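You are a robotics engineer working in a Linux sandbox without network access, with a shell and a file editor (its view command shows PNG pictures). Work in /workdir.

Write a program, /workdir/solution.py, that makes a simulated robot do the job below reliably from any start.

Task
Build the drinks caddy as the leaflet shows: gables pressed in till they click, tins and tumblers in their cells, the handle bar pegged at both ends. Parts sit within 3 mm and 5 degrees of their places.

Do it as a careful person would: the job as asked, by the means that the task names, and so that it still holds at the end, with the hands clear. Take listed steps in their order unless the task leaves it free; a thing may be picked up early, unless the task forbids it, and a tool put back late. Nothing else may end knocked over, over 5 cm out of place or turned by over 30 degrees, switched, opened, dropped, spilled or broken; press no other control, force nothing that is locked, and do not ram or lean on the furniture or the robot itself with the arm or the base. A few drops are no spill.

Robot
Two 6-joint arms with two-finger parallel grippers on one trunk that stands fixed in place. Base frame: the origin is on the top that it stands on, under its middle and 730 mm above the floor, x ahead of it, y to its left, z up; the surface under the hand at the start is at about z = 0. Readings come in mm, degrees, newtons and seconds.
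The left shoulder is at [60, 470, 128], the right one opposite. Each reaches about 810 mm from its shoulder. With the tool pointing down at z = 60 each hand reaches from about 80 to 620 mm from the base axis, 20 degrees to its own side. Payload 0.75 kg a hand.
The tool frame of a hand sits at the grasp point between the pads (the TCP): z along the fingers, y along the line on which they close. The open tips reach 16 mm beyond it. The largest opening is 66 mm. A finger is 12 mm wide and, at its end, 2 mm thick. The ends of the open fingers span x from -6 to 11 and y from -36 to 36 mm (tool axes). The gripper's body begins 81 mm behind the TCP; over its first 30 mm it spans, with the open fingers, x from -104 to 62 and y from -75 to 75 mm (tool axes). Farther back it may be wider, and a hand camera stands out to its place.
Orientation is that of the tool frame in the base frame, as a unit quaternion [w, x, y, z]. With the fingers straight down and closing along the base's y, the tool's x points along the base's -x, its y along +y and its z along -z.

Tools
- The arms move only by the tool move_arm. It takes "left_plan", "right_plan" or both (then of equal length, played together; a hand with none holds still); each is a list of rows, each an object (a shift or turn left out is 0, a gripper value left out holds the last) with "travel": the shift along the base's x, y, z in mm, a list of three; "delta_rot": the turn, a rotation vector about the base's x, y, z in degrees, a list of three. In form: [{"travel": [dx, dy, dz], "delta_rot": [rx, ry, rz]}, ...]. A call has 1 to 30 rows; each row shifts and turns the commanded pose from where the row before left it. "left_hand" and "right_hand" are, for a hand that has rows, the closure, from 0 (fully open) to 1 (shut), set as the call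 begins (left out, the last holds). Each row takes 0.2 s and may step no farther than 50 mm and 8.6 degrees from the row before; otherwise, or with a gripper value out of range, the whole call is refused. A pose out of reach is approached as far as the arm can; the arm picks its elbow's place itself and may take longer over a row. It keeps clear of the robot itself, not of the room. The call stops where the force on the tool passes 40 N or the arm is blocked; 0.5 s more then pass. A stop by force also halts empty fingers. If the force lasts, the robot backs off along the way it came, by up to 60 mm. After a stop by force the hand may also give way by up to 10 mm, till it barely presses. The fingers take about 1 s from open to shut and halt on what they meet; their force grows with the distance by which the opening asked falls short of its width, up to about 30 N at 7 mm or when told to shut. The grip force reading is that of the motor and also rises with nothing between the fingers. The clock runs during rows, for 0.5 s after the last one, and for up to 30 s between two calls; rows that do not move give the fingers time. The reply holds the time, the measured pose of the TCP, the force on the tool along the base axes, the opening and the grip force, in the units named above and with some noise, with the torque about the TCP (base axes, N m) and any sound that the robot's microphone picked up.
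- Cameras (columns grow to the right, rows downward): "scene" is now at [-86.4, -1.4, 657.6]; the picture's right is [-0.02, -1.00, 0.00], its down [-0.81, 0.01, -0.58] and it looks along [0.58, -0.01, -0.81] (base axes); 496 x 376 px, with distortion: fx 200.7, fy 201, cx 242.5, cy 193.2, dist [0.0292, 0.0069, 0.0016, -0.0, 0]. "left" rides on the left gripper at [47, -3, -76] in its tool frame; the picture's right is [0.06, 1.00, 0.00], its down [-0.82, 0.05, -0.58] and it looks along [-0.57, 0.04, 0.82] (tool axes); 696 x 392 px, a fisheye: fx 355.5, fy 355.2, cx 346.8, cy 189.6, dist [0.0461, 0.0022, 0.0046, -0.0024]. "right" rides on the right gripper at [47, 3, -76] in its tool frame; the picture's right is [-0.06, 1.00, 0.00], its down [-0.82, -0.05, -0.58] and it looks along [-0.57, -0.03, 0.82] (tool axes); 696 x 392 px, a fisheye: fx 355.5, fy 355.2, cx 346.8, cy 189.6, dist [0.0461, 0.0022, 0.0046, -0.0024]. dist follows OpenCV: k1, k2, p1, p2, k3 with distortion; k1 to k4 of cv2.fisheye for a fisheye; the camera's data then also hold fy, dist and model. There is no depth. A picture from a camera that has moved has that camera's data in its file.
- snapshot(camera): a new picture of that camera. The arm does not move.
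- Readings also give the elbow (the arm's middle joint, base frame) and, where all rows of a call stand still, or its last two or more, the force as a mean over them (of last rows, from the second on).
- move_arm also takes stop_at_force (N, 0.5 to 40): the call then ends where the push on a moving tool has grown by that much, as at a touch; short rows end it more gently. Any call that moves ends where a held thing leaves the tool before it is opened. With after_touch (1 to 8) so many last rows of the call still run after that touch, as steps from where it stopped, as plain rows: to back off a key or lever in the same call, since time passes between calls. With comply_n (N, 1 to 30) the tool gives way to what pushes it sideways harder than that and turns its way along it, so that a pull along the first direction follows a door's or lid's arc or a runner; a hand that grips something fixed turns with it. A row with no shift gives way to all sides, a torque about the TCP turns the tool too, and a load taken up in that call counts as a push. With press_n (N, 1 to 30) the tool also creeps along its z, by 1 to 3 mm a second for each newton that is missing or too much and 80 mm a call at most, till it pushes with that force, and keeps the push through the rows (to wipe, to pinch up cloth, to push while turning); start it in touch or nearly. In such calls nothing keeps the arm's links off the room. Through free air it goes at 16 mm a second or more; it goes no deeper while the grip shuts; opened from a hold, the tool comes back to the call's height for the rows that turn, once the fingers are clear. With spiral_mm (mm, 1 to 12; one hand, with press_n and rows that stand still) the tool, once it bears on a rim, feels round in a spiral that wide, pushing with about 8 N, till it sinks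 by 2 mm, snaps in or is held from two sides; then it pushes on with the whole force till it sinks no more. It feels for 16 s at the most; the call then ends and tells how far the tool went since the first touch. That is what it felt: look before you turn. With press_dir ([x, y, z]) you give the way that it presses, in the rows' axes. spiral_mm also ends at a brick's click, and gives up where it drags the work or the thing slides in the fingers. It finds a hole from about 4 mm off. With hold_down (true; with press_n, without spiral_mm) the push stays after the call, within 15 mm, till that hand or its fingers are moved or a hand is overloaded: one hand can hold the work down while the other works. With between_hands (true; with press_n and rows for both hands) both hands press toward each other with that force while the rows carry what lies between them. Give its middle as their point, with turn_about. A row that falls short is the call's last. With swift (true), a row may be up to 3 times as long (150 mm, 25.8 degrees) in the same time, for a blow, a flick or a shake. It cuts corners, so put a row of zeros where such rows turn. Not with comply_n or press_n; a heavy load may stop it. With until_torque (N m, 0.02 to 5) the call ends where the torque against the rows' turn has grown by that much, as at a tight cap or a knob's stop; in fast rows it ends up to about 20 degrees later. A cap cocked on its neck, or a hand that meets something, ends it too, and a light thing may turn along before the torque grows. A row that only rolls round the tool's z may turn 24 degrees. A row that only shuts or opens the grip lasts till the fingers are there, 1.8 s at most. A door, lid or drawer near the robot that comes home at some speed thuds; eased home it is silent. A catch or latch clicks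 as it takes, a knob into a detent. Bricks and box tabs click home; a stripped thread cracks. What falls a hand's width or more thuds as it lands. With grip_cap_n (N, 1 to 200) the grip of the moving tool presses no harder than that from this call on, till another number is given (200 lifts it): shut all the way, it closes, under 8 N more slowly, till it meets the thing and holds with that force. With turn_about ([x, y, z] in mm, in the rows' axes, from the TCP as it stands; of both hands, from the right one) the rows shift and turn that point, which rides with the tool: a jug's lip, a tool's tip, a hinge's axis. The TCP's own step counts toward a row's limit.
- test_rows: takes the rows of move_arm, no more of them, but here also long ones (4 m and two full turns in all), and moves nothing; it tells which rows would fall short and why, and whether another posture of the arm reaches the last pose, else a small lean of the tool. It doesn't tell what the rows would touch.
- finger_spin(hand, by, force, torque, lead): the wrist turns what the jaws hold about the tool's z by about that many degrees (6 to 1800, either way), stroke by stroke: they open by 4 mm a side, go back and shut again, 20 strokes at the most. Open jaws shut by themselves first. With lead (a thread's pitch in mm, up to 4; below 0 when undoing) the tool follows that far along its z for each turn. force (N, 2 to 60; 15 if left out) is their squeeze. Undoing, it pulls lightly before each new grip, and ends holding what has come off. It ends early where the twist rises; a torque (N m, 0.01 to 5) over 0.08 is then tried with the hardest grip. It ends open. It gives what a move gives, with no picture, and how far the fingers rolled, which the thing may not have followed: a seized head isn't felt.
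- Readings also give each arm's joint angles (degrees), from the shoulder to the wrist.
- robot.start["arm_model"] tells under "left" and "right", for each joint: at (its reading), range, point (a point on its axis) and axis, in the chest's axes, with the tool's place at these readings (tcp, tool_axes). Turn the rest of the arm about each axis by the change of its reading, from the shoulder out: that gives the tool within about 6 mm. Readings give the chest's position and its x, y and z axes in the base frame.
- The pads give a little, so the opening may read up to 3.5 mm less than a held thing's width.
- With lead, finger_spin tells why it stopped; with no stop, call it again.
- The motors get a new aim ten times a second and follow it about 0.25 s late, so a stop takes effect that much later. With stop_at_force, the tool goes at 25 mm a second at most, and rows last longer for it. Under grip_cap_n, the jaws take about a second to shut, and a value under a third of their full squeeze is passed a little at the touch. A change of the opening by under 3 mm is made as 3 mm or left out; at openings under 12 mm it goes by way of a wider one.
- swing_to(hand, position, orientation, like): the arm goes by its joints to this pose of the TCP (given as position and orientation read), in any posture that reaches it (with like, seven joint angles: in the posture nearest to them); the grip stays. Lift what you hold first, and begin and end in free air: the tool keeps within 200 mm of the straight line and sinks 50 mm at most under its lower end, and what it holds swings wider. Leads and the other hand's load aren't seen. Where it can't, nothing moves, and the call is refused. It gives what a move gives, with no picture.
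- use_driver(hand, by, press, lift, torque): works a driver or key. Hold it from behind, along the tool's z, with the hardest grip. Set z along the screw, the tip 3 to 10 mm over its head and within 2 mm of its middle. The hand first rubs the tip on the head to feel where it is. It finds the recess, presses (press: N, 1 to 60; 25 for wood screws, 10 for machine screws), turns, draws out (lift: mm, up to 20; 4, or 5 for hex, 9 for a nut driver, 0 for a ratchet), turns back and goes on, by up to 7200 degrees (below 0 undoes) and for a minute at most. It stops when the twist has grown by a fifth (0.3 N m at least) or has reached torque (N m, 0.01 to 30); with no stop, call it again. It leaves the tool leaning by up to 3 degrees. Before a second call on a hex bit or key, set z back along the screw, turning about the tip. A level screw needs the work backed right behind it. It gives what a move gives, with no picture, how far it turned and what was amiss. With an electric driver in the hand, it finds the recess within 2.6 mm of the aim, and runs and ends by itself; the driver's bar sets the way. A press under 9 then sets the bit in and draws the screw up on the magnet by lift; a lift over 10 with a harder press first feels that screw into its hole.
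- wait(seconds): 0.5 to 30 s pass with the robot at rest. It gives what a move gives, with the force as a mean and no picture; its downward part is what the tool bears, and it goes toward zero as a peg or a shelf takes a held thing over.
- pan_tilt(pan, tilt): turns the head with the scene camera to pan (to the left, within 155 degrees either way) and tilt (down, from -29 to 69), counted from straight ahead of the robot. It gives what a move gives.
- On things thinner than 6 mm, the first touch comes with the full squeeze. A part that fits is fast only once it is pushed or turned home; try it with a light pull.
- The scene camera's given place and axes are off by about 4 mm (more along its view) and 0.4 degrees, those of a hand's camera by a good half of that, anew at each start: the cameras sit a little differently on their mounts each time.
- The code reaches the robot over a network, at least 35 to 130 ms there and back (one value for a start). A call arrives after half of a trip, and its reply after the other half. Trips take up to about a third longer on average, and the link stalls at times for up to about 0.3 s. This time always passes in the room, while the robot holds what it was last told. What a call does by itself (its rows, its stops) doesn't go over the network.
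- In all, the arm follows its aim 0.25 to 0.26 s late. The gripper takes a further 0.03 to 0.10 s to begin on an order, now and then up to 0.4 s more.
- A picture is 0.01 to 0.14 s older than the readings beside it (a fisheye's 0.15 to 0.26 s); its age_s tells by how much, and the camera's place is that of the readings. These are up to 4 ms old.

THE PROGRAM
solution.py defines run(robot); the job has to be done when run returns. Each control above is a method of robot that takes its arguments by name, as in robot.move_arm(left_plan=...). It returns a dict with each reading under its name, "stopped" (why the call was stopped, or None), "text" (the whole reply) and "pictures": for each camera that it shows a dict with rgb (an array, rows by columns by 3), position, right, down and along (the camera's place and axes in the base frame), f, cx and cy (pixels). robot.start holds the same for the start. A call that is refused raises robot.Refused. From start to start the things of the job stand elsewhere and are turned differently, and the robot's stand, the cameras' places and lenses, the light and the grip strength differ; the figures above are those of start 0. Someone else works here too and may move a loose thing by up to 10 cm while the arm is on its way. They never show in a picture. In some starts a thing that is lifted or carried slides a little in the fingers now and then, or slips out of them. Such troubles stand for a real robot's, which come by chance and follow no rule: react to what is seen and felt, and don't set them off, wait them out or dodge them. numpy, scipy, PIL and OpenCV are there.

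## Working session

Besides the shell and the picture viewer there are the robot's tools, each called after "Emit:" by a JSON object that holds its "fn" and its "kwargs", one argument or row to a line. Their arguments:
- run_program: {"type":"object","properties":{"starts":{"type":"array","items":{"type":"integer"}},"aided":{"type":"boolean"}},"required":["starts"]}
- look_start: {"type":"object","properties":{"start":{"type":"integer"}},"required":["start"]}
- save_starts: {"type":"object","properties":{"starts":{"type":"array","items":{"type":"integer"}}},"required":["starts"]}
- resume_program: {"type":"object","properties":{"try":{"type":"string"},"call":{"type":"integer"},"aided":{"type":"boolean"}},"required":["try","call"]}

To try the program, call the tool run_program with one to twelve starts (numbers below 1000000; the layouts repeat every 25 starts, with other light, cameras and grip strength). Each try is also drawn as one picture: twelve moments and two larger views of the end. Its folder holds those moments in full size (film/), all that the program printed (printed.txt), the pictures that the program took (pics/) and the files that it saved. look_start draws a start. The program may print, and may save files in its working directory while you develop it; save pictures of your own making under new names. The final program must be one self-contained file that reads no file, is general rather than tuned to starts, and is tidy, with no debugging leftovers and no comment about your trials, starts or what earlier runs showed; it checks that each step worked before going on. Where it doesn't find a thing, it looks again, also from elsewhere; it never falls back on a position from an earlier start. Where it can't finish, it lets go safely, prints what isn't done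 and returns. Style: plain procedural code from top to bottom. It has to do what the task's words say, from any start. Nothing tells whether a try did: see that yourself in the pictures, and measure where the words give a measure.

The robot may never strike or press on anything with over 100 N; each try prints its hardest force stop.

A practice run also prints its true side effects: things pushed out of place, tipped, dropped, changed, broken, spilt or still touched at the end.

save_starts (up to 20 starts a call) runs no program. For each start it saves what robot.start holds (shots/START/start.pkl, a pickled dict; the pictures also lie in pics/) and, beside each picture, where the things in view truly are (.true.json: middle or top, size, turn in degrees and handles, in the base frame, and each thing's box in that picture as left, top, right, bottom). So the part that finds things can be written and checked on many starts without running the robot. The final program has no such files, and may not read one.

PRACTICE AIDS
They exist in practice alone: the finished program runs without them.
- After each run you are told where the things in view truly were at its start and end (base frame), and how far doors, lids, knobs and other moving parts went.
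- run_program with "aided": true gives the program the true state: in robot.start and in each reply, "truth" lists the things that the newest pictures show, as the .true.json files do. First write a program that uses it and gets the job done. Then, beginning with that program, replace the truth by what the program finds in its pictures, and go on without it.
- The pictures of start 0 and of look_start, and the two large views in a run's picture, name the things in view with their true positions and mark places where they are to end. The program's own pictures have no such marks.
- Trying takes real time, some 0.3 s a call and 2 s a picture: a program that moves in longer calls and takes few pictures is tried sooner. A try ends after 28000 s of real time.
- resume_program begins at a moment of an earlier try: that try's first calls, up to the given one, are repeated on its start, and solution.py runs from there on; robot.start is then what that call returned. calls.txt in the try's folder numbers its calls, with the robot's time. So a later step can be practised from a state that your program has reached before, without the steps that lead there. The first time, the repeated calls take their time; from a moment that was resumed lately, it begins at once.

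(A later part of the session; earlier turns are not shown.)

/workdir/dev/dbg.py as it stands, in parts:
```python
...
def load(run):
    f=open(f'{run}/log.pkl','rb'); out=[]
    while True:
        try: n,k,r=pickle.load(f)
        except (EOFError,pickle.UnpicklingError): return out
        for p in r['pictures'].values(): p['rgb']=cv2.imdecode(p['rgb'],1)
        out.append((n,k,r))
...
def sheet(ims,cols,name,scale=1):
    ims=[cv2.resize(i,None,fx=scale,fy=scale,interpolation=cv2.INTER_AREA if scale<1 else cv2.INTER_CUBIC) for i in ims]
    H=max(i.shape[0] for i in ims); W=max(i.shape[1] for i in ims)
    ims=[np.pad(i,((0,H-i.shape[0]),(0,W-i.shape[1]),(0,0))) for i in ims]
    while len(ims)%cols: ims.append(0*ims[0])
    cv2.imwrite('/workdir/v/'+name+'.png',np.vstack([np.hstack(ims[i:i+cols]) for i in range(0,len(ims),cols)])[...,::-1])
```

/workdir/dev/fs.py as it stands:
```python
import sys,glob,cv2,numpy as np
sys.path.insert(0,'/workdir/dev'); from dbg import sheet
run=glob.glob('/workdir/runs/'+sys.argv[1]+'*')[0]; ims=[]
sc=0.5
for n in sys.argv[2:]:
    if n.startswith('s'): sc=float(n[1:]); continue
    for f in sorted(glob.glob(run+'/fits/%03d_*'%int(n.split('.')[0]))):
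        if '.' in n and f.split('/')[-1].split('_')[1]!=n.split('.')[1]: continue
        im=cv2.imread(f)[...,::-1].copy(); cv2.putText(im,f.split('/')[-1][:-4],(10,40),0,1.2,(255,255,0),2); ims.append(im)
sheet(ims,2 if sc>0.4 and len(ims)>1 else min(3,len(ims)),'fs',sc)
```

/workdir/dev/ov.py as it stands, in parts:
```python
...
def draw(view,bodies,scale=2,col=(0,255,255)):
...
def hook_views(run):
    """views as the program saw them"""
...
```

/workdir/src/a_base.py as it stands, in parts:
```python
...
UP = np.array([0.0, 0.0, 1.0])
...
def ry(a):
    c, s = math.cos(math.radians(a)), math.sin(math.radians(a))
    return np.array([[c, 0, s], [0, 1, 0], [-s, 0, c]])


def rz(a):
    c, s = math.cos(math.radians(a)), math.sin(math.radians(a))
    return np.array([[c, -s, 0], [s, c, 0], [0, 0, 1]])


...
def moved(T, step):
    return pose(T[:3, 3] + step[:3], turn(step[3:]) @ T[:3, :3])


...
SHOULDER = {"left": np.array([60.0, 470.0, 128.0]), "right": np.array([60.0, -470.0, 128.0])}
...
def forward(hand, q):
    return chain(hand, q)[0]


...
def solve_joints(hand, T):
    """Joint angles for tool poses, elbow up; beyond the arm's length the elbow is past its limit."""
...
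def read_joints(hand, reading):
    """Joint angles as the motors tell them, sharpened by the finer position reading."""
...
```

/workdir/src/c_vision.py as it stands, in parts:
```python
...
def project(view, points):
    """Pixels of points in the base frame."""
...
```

```bash
cd /workdir && grep -v " fit " runs/020_start5/log.txt | cut -c1-190
```

```text
[0 0] plan gable left 23.424632950156685
[11 227] grip [-0.19  0.   -0.74  0.   -0.06  0.  ] 4.9
[21 243] in hand [-0.03 -0.13  0.4  -0.97 -0.08 -0.15] rel [ 1.46 -2.18 13.6  -0.38 -0.28 -0.37] [-0.1 -1.6  4.3]
[22 245] at 5 [ 3.63 -1.38 10.24 -0.2  -0.86  0.29] [ 0.3 -1.  13.8]
[23 262] spiral [ 4.23 -5.53  6.85  0.18 -2.01 -2.1 ] [ 4.2 -3.6  7.6]
[24 264] at end [ 2.64 -3.14  6.71  0.07 -0.86 -1.21] [-3.5  5.  14. ]
[26 264] seen [-3.4  -4.05 10.07  0.12  0.16 -1.01]
[27 266] press 8 [-3.45 -4.57  9.95  0.09  0.46 -1.25] [ 2.2 -0.5 22.3] hardest press of base, trunk or arm so far: 39 N
[28 269] press 14 [-3.86 -4.69  9.78  0.08  0.6  -1.43] [ 1.6  2.  23.2] hardest press of base, trunk or arm so far: 39 N
[29 272] press 20 [-7.56 -4.69  3.81  0.12  1.75 -1.62] [ 1.8  0.8 25.8] hardest press of base, trunk or arm so far: 39 N
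[30 274] press 26 [-14.99  -4.94 -10.49  -0.06   4.07  -1.64] [ 4.  -5.3 27. ] hardest press of base, trunk or arm so far: 39 N
[31 277] press 32 [-18.92  -5.5  -16.29  -0.15   5.21  -2.  ] [ 0.3  2.3 35.1] hardest press of base, trunk or arm so far: 39 N
[34 279] seen [-19.16  -6.49 -16.23  -0.42   6.09  -1.58]
[37 282] after [-19.14  -6.69 -16.17  -0.9    6.11  -1.47] [246.02  -0.28  36.65]
[37 282] checkpoint 137
[37 282] no plan gable
[37 282] plan middle rail right 14.731400537425833
[47 298] grip [-0.45  0.    0.42  0.    0.07  0.  ] 4.9
[57 315] in hand [ 2.33 -0.06 -2.13 -0.45 -0.32  0.17] rel [ 0.27  0.01 51.93  0.    0.11  0.08] [1.6 5.8 1.5]
[58 317] at 42 [ 0.44  0.05 42.68 -0.08  0.04  0.05] [1.1 2.  4.5]
[59 319] at 28 [ 1.1   0.51 29.09 -0.09  0.03  0.02] [0.3 1.8 3.5]
[60 320] at 19 [ 0.51  0.62 19.42 -0.08  0.02 -0.04] [0.4 2.6 3.1]
[61 322] at 6 [ 0.09  0.6   7.51 -0.06  0.02 -0.1 ] [0.6 2.8 3.8]
[62 324] at end [ 0.24  0.31  0.51 -0.12  0.07 -0.28] [0.6 0.3 8.6]
[64 324] seen [-0.42  0.01  0.14 -0.16 -0.09 -0.3 ]
[67 327] after [-0.4   0.03  0.19 -0.21 -0.09 -0.3 ] [246.08   0.21  36.56]
[67 327] checkpoint 167
[67 327] plan side rail right 12.517503082411842
[77 346] grip [ 0.53  0.   -0.24  0.    0.    0.  ] 5.2
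[86 358] in hand [ 1.33 -0.05 -1.65  0.85 -0.14  0.19] rel [ 0.47  0.44 50.31  0.28 -0.08  0.05] [-0.4  0.4  1.4]
[87 360] at 42 [-0.77 -0.16 42.11  0.2  -0.03  0.07] [1.3 2.6 3.8]
[88 362] at 28 [-0.7  -0.3  27.13  0.22  0.03 -0.02] [0.1 1.6 3. ]
[89 364] at 19 [-0.23  0.08 19.46  0.22 -0.04 -0.04] [0.8 2.4 3.1]
[90 365] at 6 [ 0.15 -0.1   6.8   0.22 -0.09 -0.12] [1.4 1.8 5.2]
[91 367] at end [ 0.81  0.47  3.17  0.28 -0.27 -0.12] [ 0.6  0.4 13.9]
[93 367] seen [ 0.79 -0.01  3.28  0.27 -1.39 -0.45]
[96 370] after [ 0.84  0.08  3.36  0.06 -1.44 -0.38] [245.95  -0.1   36.8 ]
[96 370] checkpoint 196
[96 370] plan side rail right 14.09916120843419
[106 386] grip [-0.05  0.    0.54  0.   -0.03  0.  ] 4.9
[117 409] in hand [ 1.26 -0.03 -1.76  0.19  0.09  0.19] rel [ 0.16 -0.03 54.18 -0.22  0.17 -0.26] [-1.3 -4.1  1. ]
[118 411] at 42 [-0.16 -0.25 44.38 -0.22  0.23 -0.08] [-0.3  2.7  3.6]
[119 413] at 28 [-1.02 -0.02 30.34 -0.03  0.45  0.08] [0.7 4.1 3.9]
[120 414] at 19 [-0.58  0.22 19.76  0.08  0.3   0.12] [1.3 2.4 3.7]
[121 416] at 6 [-0.86 -0.02  8.1   0.09  0.3   0.13] [0.2 4.1 3.7]
[122 418] at end [-0.76 -0.56  3.29 -0.08  0.37  0.11] [ 1.6  7.9 13.5]
[124 418] seen [-0.61 -0.32  3.14  0.43  1.69  0.34]
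[127 421] after [-0.6  -0.29  3.18  0.36  1.69  0.32] [245.79  -0.03  36.28]
[127 421] checkpoint 227
[127 421] plan orange tin left 8.593447442409195
[140 454] grip [-0.22  0.    0.15  0.    0.2   0.  ] 51.6
[150 475] in hand [ 0.04 -0.2  -0.79  0.1   0.28  0.02] rel [ 0.14 -0.02 51.26 -0.05 -0.07 -0.45] [-1.5  5.  -0.6]
[151 477] at 42 [ 0.77  0.51 42.08  0.17 -0.19 -0.07] [ 0.4 -1.2  2.7]
[152 479] at 20 [ 0.3   0.11 17.26  0.04 -0.02  0.14] [ 0.7 -4.4  2. ]
[153 481] at 5 [ 0.51  0.23  4.9  -0.11  0.11 -0.17] [ 0.1 -2.2  3. ]
[155 481] seen [ 1.68 -0.71  4.82 -0.38 -0.42 -0.19]
[156 483] at end [-0.39  1.5   0.02 -0.04  0.19 -0.11] [ 1.1 -4.6 12.3]
[158 483] seen [ 0.86  0.59  0.08 -0.19 -0.41 -0.11]
[161 486] after [ 0.91  1.04  0.08 -0.23 -0.42 -0.11] [245.77   0.12  36.51]
[161 486] checkpoint 261
[161 486] plan lemon tin left 8.291656008691206
[172 508] grip [ 0.15  0.   -1.61  0.    0.04  0.  ] 51.0
[183 536] in hand [-0.7  -0.18 -1.82 -0.52  0.57  0.1 ] rel [-0.73  0.22 50.5   0.16  0.03 -0.34] [ 1.4 -2.4  3.1]
[184 537] at 42 [-1.1   0.24 42.6   0.04  0.2  -0.26] [-0.5 -1.3  2.3]
[185 539] at 20 [-0.38  0.82 21.2  -0.01  0.16 -0.25] [ 0.7 -1.8  3. ]
[186 541] at 5 [-1.01 -0.32  6.28 -0.08  0.2  -0.13] [ 0.3 -2.2  2.4]
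[188 541] seen [-0.02 -1.55  5.87 -0.29 -0.04 -0.25]
[189 543] at end [ 0.17 -0.23 -0.37 -0.18 -0.02  0.05] [ 0.  -2.3  9.1]
[191 543] seen [ 0.53 -1.17 -0.42 -0.25 -0.11 -0.04]
[194 547] after [ 0.11 -1.54 -0.36 -0.25 -0.15 -0.04] [245.96   0.03  36.5 ]
[194 547] checkpoint 294
[194 547] plan berry tin left 7.802008796802408
[204 563] grip [ 0.66  0.   -0.47  0.   -0.02  0.  ] 51.3
[216 594] in hand [ 0.1  -0.13 -0.1   0.09  0.8   0.08] rel [ 0.45  0.22 51.23  0.16 -0.08  0.03] [  6.9 -13.4   0.6]
[217 596] at 42 [-0.27 -1.22 41.6   0.18  0.14  0.07] [ 1.8 -2.4  2.6]
[218 598] at 20 [ 0.39 -0.68 21.35  0.12  0.05  0.04] [ 1.5 -1.6  2.7]
[219 600] at 5 [ 0.04 -1.07  5.65  0.16 -0.11  0.11] [ 0.8 -1.4  2.6]
[221 600] seen [-0.89 -1.39  5.48  0.26  0.43 -0.03]
[222 602] at end [ 0.14  0.89 -0.38  0.39  0.05  0.  ] [0.2 1.2 1.2]
[224 602] seen [-0.22 -0.67 -0.76  0.22 -0.33  0.03]
[227 606] after [-0.99 -0.83 -0.68  0.23 -0.38  0.03] [245.69   0.35  36.54]
[227 606] checkpoint 327
[227 606] plan tumbler right 8.264284658800314
[237 621] grip [ 0.05  0.   -1.18  0.   -0.17  0.  ] 50.2
[248 647] in hand [ 0.71 -0.01  0.02  0.48  1.08 -0.03] rel [ 0.04 -0.63 51.96 -0.07 -0.04  0.18] [0.9 2.1 3.5]
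[249 649] at 42 [ 0.   -0.01 41.59 -0.04 -0.08  0.13] [1.4 2.3 3.5]
[250 651] at 20 [ 0.39 -0.28 20.45  0.03 -0.08 -0.07] [1.2 1.9 3.8]
[251 653] at 5 [ 0.36  0.06  4.8   0.04 -0.11 -0.24] [0.9 2.4 4. ]
[253 653] seen [ 0.02  0.07  4.51  0.2   0.67 -0.31]
[254 655] at end [ 0.43  0.25  1.68  0.21  0.15 -0.31] [ -2.7 -10.3   4.2]
[256 655] seen [ 0.78  0.2   1.04  0.45 -0.24 -0.43]
[259 658] after [ 0.51  0.74  0.91  0.43 -0.25 -0.43] [245.91  -0.06  36.51]
[259 658] checkpoint 359
[259 658] plan tumbler right 13.560818334846482
[269 674] grip [-0.33  0.    1.44  0.    0.01  0.  ] 51.6
[279 693] in hand [-1.35  0.19 -0.15  0.18 -1.7   0.07] rel [ 0.72  0.12 52.07  0.11 -0.23 -0.05] [ 6.  13.8  2.7]
[280 695] at 42 [-0.16  0.14 42.24  0.14 -0.01  0.01] [0.7 3.1 4.1]
[281 697] at 20 [ 0.62  0.07 20.93  0.2   0.04 -0.1 ] [0.1 2.3 3.9]
[282 698] at 5 [ 0.57  0.58  5.5   0.25  0.09 -0.14] [1.2 2.4 3.6]
[284 698] seen [-1.33 -0.14  5.85 -0.11  0.76 -0.23]
[285 701] at end [ 1.17  0.62 -0.03  0.2   0.12 -0.12] [2.4 5.1 6.8]
[287 701] seen [ 2.4   0.68 -1.1   0.1  -0.21 -0.18]
[290 704] after [ 2.75  1.05 -1.13  0.05 -0.07 -0.18] [246.28   0.12  36.5 ]
[290 704] checkpoint 390
[290 704] plan tumbler right 19.663547442620334
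[300 718] grip [-1.1   0.   -0.83  0.    0.19  0.  ] 51.6
[309 733] in hand [ 2.06 -0.17 -1.35  0.08 -1.03  0.02] rel [ 0.43 -0.39 53.32  0.19 -0.16  0.06] [-4.2 -8.2  0.4]
[310 735] at 42 [ 1.01 -0.05 42.42 -0.06 -0.15  0.07] [0.9 1.7 3.2]
[311 737] at 20 [ 0.28 -0.43 20.07 -0.18 -0.08  0.23] [1.6 2.4 3.6]
[312 738] at 5 [-0.   -0.41  5.58 -0.22 -0.19  0.16] [1.7 2.4 3.4]
[314 738] seen [-0.4   0.28  5.3   0.04 -0.32  0.07]
[315 740] at end [ 0.78 -0.19  0.96  0.   -0.41  0.09] [ 0.6 -0.5  5.1]
[317 740] seen [ 0.42  0.38  0.66  0.25 -0.2   0.06]
[320 744] after [ 0.18  1.09  0.62  0.25 -0.19  0.06] [246.31   0.1   36.49]
[320 744] checkpoint 420
[320 744] no plan bar
```

```bash
cd /workdir && export OMP_NUM_THREADS=1 && python - <<'E'
exec(open('/workdir/dev/ov.py').read())
for run in ['015_start5','016_start5','017_start5','020_start5','011_start5']:
    last=None
    for i,(n,k,r) in enumerate([x for x in load('runs/'+run) if x[0]!='note']):
        v=[r[a] for a in r if 'hardest' in a]
        if v and v!=last:
            print(run,i,r['t'],v,[a for a in k],r['left_position'],r['left_joint angles'],r['left_force'],r['right_position']); last=v
E
grep " fit " runs/020_start5/log.txt | cut -c1-170 | head -22; python dev/fs.py 020 4 5 13
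```

```text
016_start5 67 227.2 ['36 N'] ['left_plan'] [130.8, 336.1, 153.4] [32.8, -28.5, 0.0, 136.4, 21.8, 91.7, -126.5] [13.9, -7.2, -11.9] [291.0, -422.6, 335.4]
016_start5 68 231.2 ['46 N'] ['left_plan'] [267.3, 199.9, 297.2] [48.2, -8.7, 0.0, 87.4, 7.3, 92.0, -44.4] [-4.9, 7.4, -5.6] [290.7, -422.5, 335.7]
020_start5 11 226.6 ['35 N'] ['left_plan'] [131.1, 336.1, 154.0] [32.4, -28.8, 0.0, 136.4, 22.0, 91.7, -127.2] [10.8, -6.9, -11.1] [292.8, -424.0, 335.5]
020_start5 12 230.9 ['39 N'] ['left_plan'] [278.9, 182.5, 298.3] [49.5, -7.1, 0.0, 85.7, 5.8, 88.4, -37.3] [-4.5, 7.1, -6.9] [292.3, -424.8, 336.1]
011_start5 117 232.7 ['36 N'] ['left_plan'] [264.7, 349.6, 267.8] [32.8, -17.3, 0.0, 100.9, -2.8, 104.6, -56.2] [-6.0, 4.2, -5.5] [291.0, -422.1, 337.2]
[2 211] fit 1 refine plate rack 0.48 gable 0.60 gable 0.70 maxerr 0.9
[5 217] fit 2 refine plate rack 0.36 gable 0.68 gable 0.86 maxerr 0.5
[16 239] fit 3 measure_hold floor 0.95 divider 0.63 divider 0.85 gable 0.78 maxerr 1.3
[19 240] fit 4 measure_hold floor 0.88 divider 0.59 divider 0.85 gable 0.74 maxerr 0.6
[26 264] fit 5 measure_hold floor 0.89 divider 0.61 divider 0.83 gable 0.70 maxerr 2.3
[34 279] fit 6 measure_hold floor 0.82 divider 0.53 divider 0.83 gable 0.12 maxerr 1.0
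[37 282] fit 7 refine floor 0.73 divider 0.53 divider 0.68 gable 0.30 maxerr 0.7
[39 285] fit 8 refine rail rack 0.39 middle rail 0.93 side rail 0.87 side rail 0.75 maxerr 0.5
[41 288] fit 9 refine rail rack 0.45 middle rail 0.91 side rail 0.68 side rail 0.72 maxerr 1.7
[52 311] fit 10 measure_hold floor 0.74 divider 0.67 divider 0.79 gable 0.00 middle rail 0.83 maxerr 0.7
[55 313] fit 11 measure_hold floor 0.72 divider 0.66 divider 0.81 gable 0.00 middle rail 0.76 maxerr 0.5
[64 324] fit 12 measure_hold floor 0.70 divider 0.71 divider 0.84 gable 0.00 middle rail 0.69 maxerr 0.5
[67 327] fit 13 refine floor 0.85 divider 0.70 divider 0.45 gable 0.00 middle rail 0.84 maxerr 0.6
[69 334] fit 14 refine rail rack 0.33 side rail 0.85 side rail 0.86 maxerr 3.0
[71 337] fit 15 refine rail rack 0.41 side rail 0.82 side rail 0.92 maxerr 1.7
[81 354] fit 16 measure_hold floor 0.83 divider 0.72 divider 0.79 gable 0.03 middle rail 0.78 side rail 0.89 maxerr 1.0
[84 356] fit 17 measure_hold floor 0.85 divider 0.74 divider 0.78 gable 0.06 middle rail 0.75 side rail 0.92 maxerr 0.8
[93 367] fit 18 measure_hold floor 0.69 divider 0.79 divider 0.82 gable 0.03 middle rail 0.81 side rail 0.87 maxerr 1.0
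[96 370] fit 19 refine floor 0.78 divider 0.64 divider 0.79 gable 0.00 middle rail 0.56 side rail 0.89 maxerr 0.8
[98 373] fit 20 refine rail rack 0.47 side rail 0.83 maxerr 1.6
[100 376] fit 21 refine rail rack 0.39 side rail 0.91 maxerr 1.2
[112 404] fit 22 measure_hold floor 0.86 divider 0.70 divider 0.71 gable 0.01 middle rail 0.75 side rail 0.75 side rail 0.89 maxerr 0.9
```

View /workdir/v/fs.png

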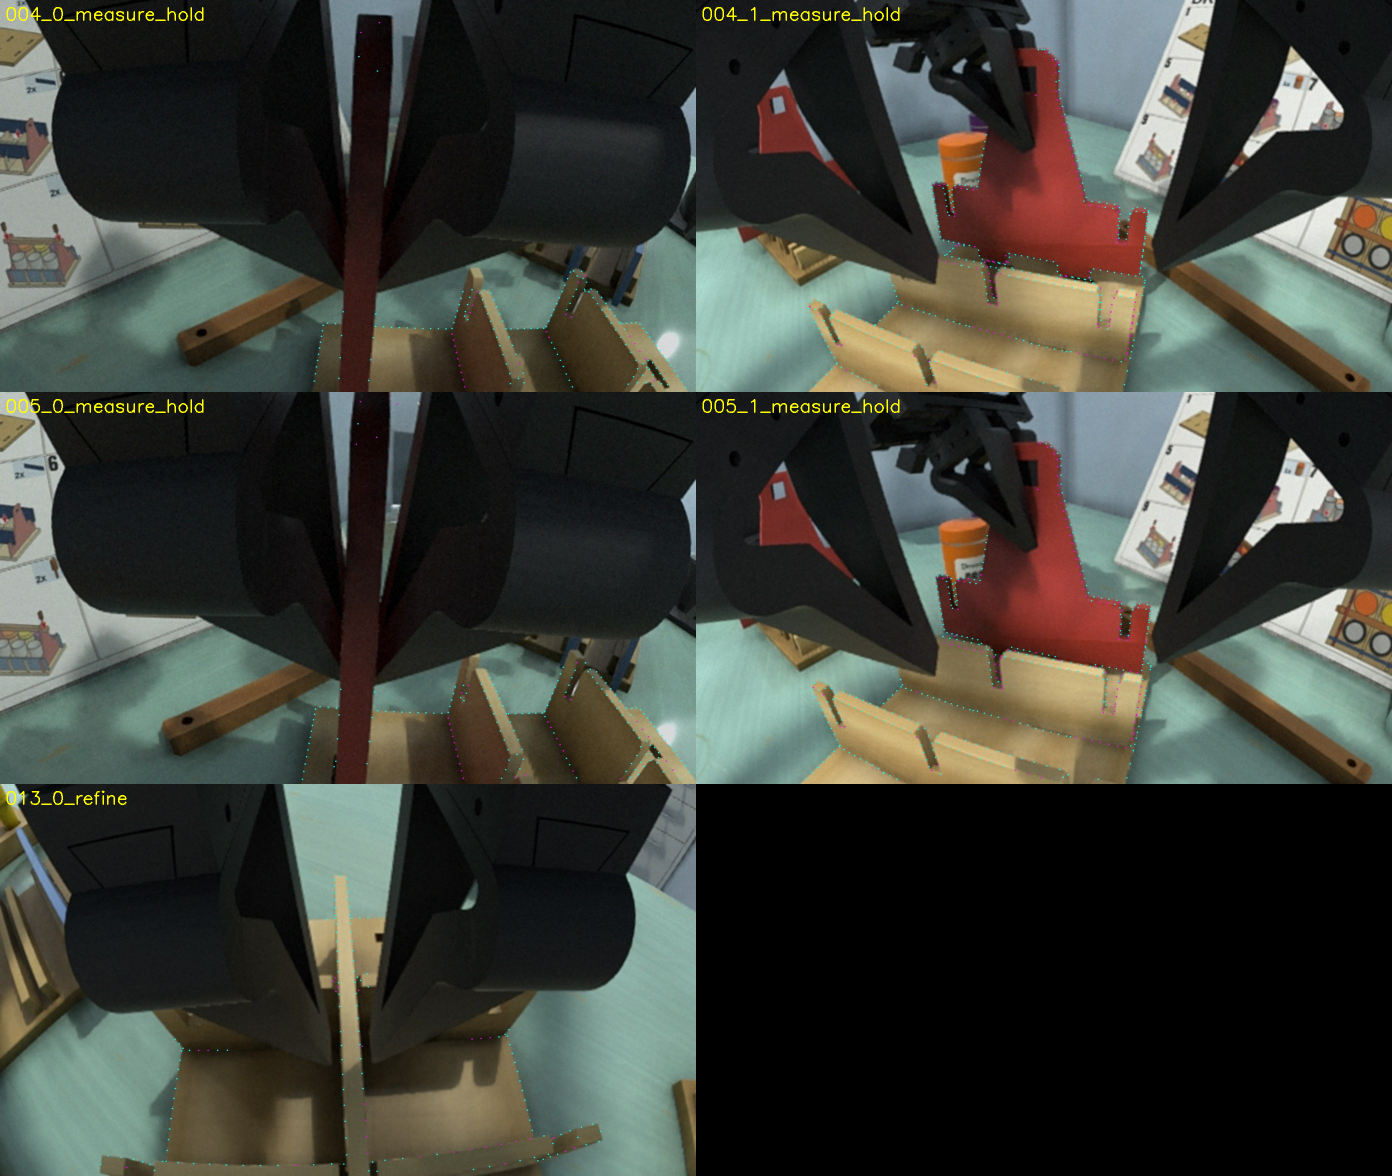

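```bash
cd /workdir && export OMP_NUM_THREADS=1 && python - <<'E'
exec(open('/workdir/dev/ov.py').read())
def bend(q): return SHOULDER['left']+rz(q[0])@ry(q[1])@(300*UP)
for run,calls in [('016_start5',range(57,70)),('020_start5',range(2,14)),('011_start5',range(106,119))]:
    L=[x for x in load('runs/'+run) if x[0]!='note']; q=None
    for i,(n,k,r) in enumerate(L):
        if 'left_position' not in r: continue
        if i in calls and 'left_plan' in k:
            C=forward('left',q); ys=[]
            for row in k['left_plan']: C=moved(C,np.r_[row['travel'],row['delta_rot']]); ys.append(bend(solve_joints('left',C))[1])
            qe=read_joints('left',r)
            print(run,i,'max cmd bend y %.0f'%max(ys),'end',bend(qe),qe,r['left_force'],[r[a] for a in r if 'hardest' in a])
        q=read_joints('left',r)
V=hook_views('runs/015_start5'); v=[x for x in V if x.camera=='scene'][0]
im=draw(v,[],2); 
for y in (560,580,600,620):
    for x in range(-150,700,10):
        u=project(v,np.array([x,y,0.])); cv2.circle(im,tuple(int(c*2) for c in u),1,(255,0,0) if y==600 else (255,255,0),-1)
sheet([im],1,'fs')
E
```

```text
016_start5 57 max cmd bend y 530 end [-25.73 534.17 408.24] [-36.81 -20.91 123.22  -6.03  89.46 145.71] [6.3, -6.1, 1.8] []
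016_start5 60 max cmd bend y 537 end [-64.03 531.95 394.05] [-26.54 -27.52 133.97 -19.86  93.44 132.81] [-1.7, -1.2, 5.1] []
016_start5 62 max cmd bend y 532 end [-62.65 531.18 394.86] [-26.51 -27.19 134.02 -19.83  93.4  132.79] [-0.9, 0.7, 3.6] []
016_start5 63 max cmd bend y 541 end [-59.87 537.72 394.54] [-29.46 -27.32 138.58 -20.93  87.9  132.19] [6.0, -2.5, 1.7] []
016_start5 64 max cmd bend y 541 end [-57.22 541.92 394.62] [-31.53 -27.28 141.31 -21.66  84.65 131.4 ] [6.8, -3.2, 1.3] []
016_start5 65 max cmd bend y 542 end [-56.18 543.93 394.53] [-32.47 -27.32 142.82 -22.14  82.45 131.24] [2.3, 0.9, 4.3] []
016_start5 66 max cmd bend y 544 end [-56.09 544.01 394.55] [-32.52 -27.32 142.87 -22.12  82.43 131.16] [3.5, 0.1, 5.4] []
016_start5 67 max cmd bend y 556 end [-60.27 547.41 391.71] [-32.77 -28.47 136.39 -21.84  91.74 126.46] [13.9, -7.2, -11.9] ['36 N']
016_start5 68 max cmd bend y 550 end [ 29.63 503.98 424.52] [-48.21  -8.74  87.37  -7.31  92.02  44.38] [-4.9, 7.4, -5.6] ['46 N']
016_start5 69 max cmd bend y 496 end [ 82.94 431.47 424.63] [-59.23   8.6  101.49   7.78  41.22  -8.95] [1.0, -0.2, 4.2] ['46 N']
020_start5 4 max cmd bend y 537 end [-63.65 532.35 394.12] [-26.76 -27.49 133.8  -19.79  93.44 132.47] [0.2, 0.6, 5.4] []
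020_start5 6 max cmd bend y 532 end [-62.55 531.6  394.81] [-26.68 -27.21 133.85 -19.82  93.41 132.92] [0.2, 1.3, 3.2] []
020_start5 7 max cmd bend y 541 end [-59.77 537.7  394.6 ] [-29.48 -27.3  138.64 -20.95  87.96 132.39] [8.0, -3.8, 1.6] []
020_start5 8 max cmd bend y 541 end [-57.66 542.06 394.39] [-31.48 -27.38 141.4  -21.73  84.44 131.88] [5.3, -2.0, 2.1] []
020_start5 9 max cmd bend y 542 end [-55.11 542.78 395.31] [-32.3  -27.   142.79 -21.99  82.6  131.3 ] [0.8, 1.3, 5.0] []
020_start5 10 max cmd bend y 543 end [-54.41 542.47 395.69] [-32.35 -26.84 142.82 -22.06  82.57 131.3 ] [2.1, 1.6, 6.7] []
020_start5 11 max cmd bend y 555 end [-61.87 547.32 391.  ] [-32.39 -28.76 136.43 -22.03  91.73 127.16] [10.8, -6.9, -11.1] ['35 N']
020_start5 12 max cmd bend y 551 end [ 36.02 498.07 425.72] [-49.49  -7.07  85.73  -5.85  88.42  37.3 ] [-4.5, 7.1, -6.9] ['39 N']
020_start5 13 max cmd bend y 490 end [ 81.61 433.67 425.01] [-59.26   8.1  102.53   7.71  39.8   -8.82] [0.6, -1.4, 3.5] ['39 N']
011_start5 106 max cmd bend y 498 end [ 45.43 491.71 426.86] [-56.13  -5.   108.79   2.16  75.7   58.96] [5.4, -7.9, 0.1] []
011_start5 107 max cmd bend y 533 end [-22.54 529.4  410.24] [-35.74 -19.81 123.69  -6.3   90.33 146.4 ] [6.4, -5.6, 1.5] []
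011_start5 110 max cmd bend y 529 end [-63.41 529.64 394.86] [-25.79 -27.19 134.99 -19.44  92.31 132.77] [7.1, -5.2, 0.3] []
011_start5 112 max cmd bend y 530 end [-63.41 529.66 394.85] [-25.8  -27.19 135.02 -19.46  92.41 132.55] [7.1, -2.1, -0.7] []
011_start5 113 max cmd bend y 535 end [-62.42 534.86 394.1 ] [-27.92 -27.5  138.26 -20.43  88.71 132.18] [7.8, -2.7, 1.3] []
011_start5 114 max cmd bend y 537 end [-56.13 541.18 395.3 ] [-31.5  -27.   142.97 -21.74  82.79 131.2 ] [0.5, 1.4, 4.9] []
011_start5 115 max cmd bend y 541 end [-55.45 541.52 395.5 ] [-31.78 -26.92 143.05 -21.75  82.55 131.05] [3.3, 1.3, 7.0] []
011_start5 116 max cmd bend y 554 end [-63.5  547.12 390.3 ] [-31.98 -29.04 137.09 -21.35  91.9  126.56] [9.8, -6.8, -9.7] []
011_start5 117 max cmd bend y 553 end [-14.94 518.21 414.46] [-32.75 -17.28 100.92   2.81 104.58  56.17] [-6.0, 4.2, -5.5] ['36 N']
011_start5 118 max cmd bend y 515 end [ 75.9  444.72 426.51] [-57.82   5.71 103.18  10.91  40.49 -10.41] [-0.2, -1.2, 3.7] ['36 N']
```

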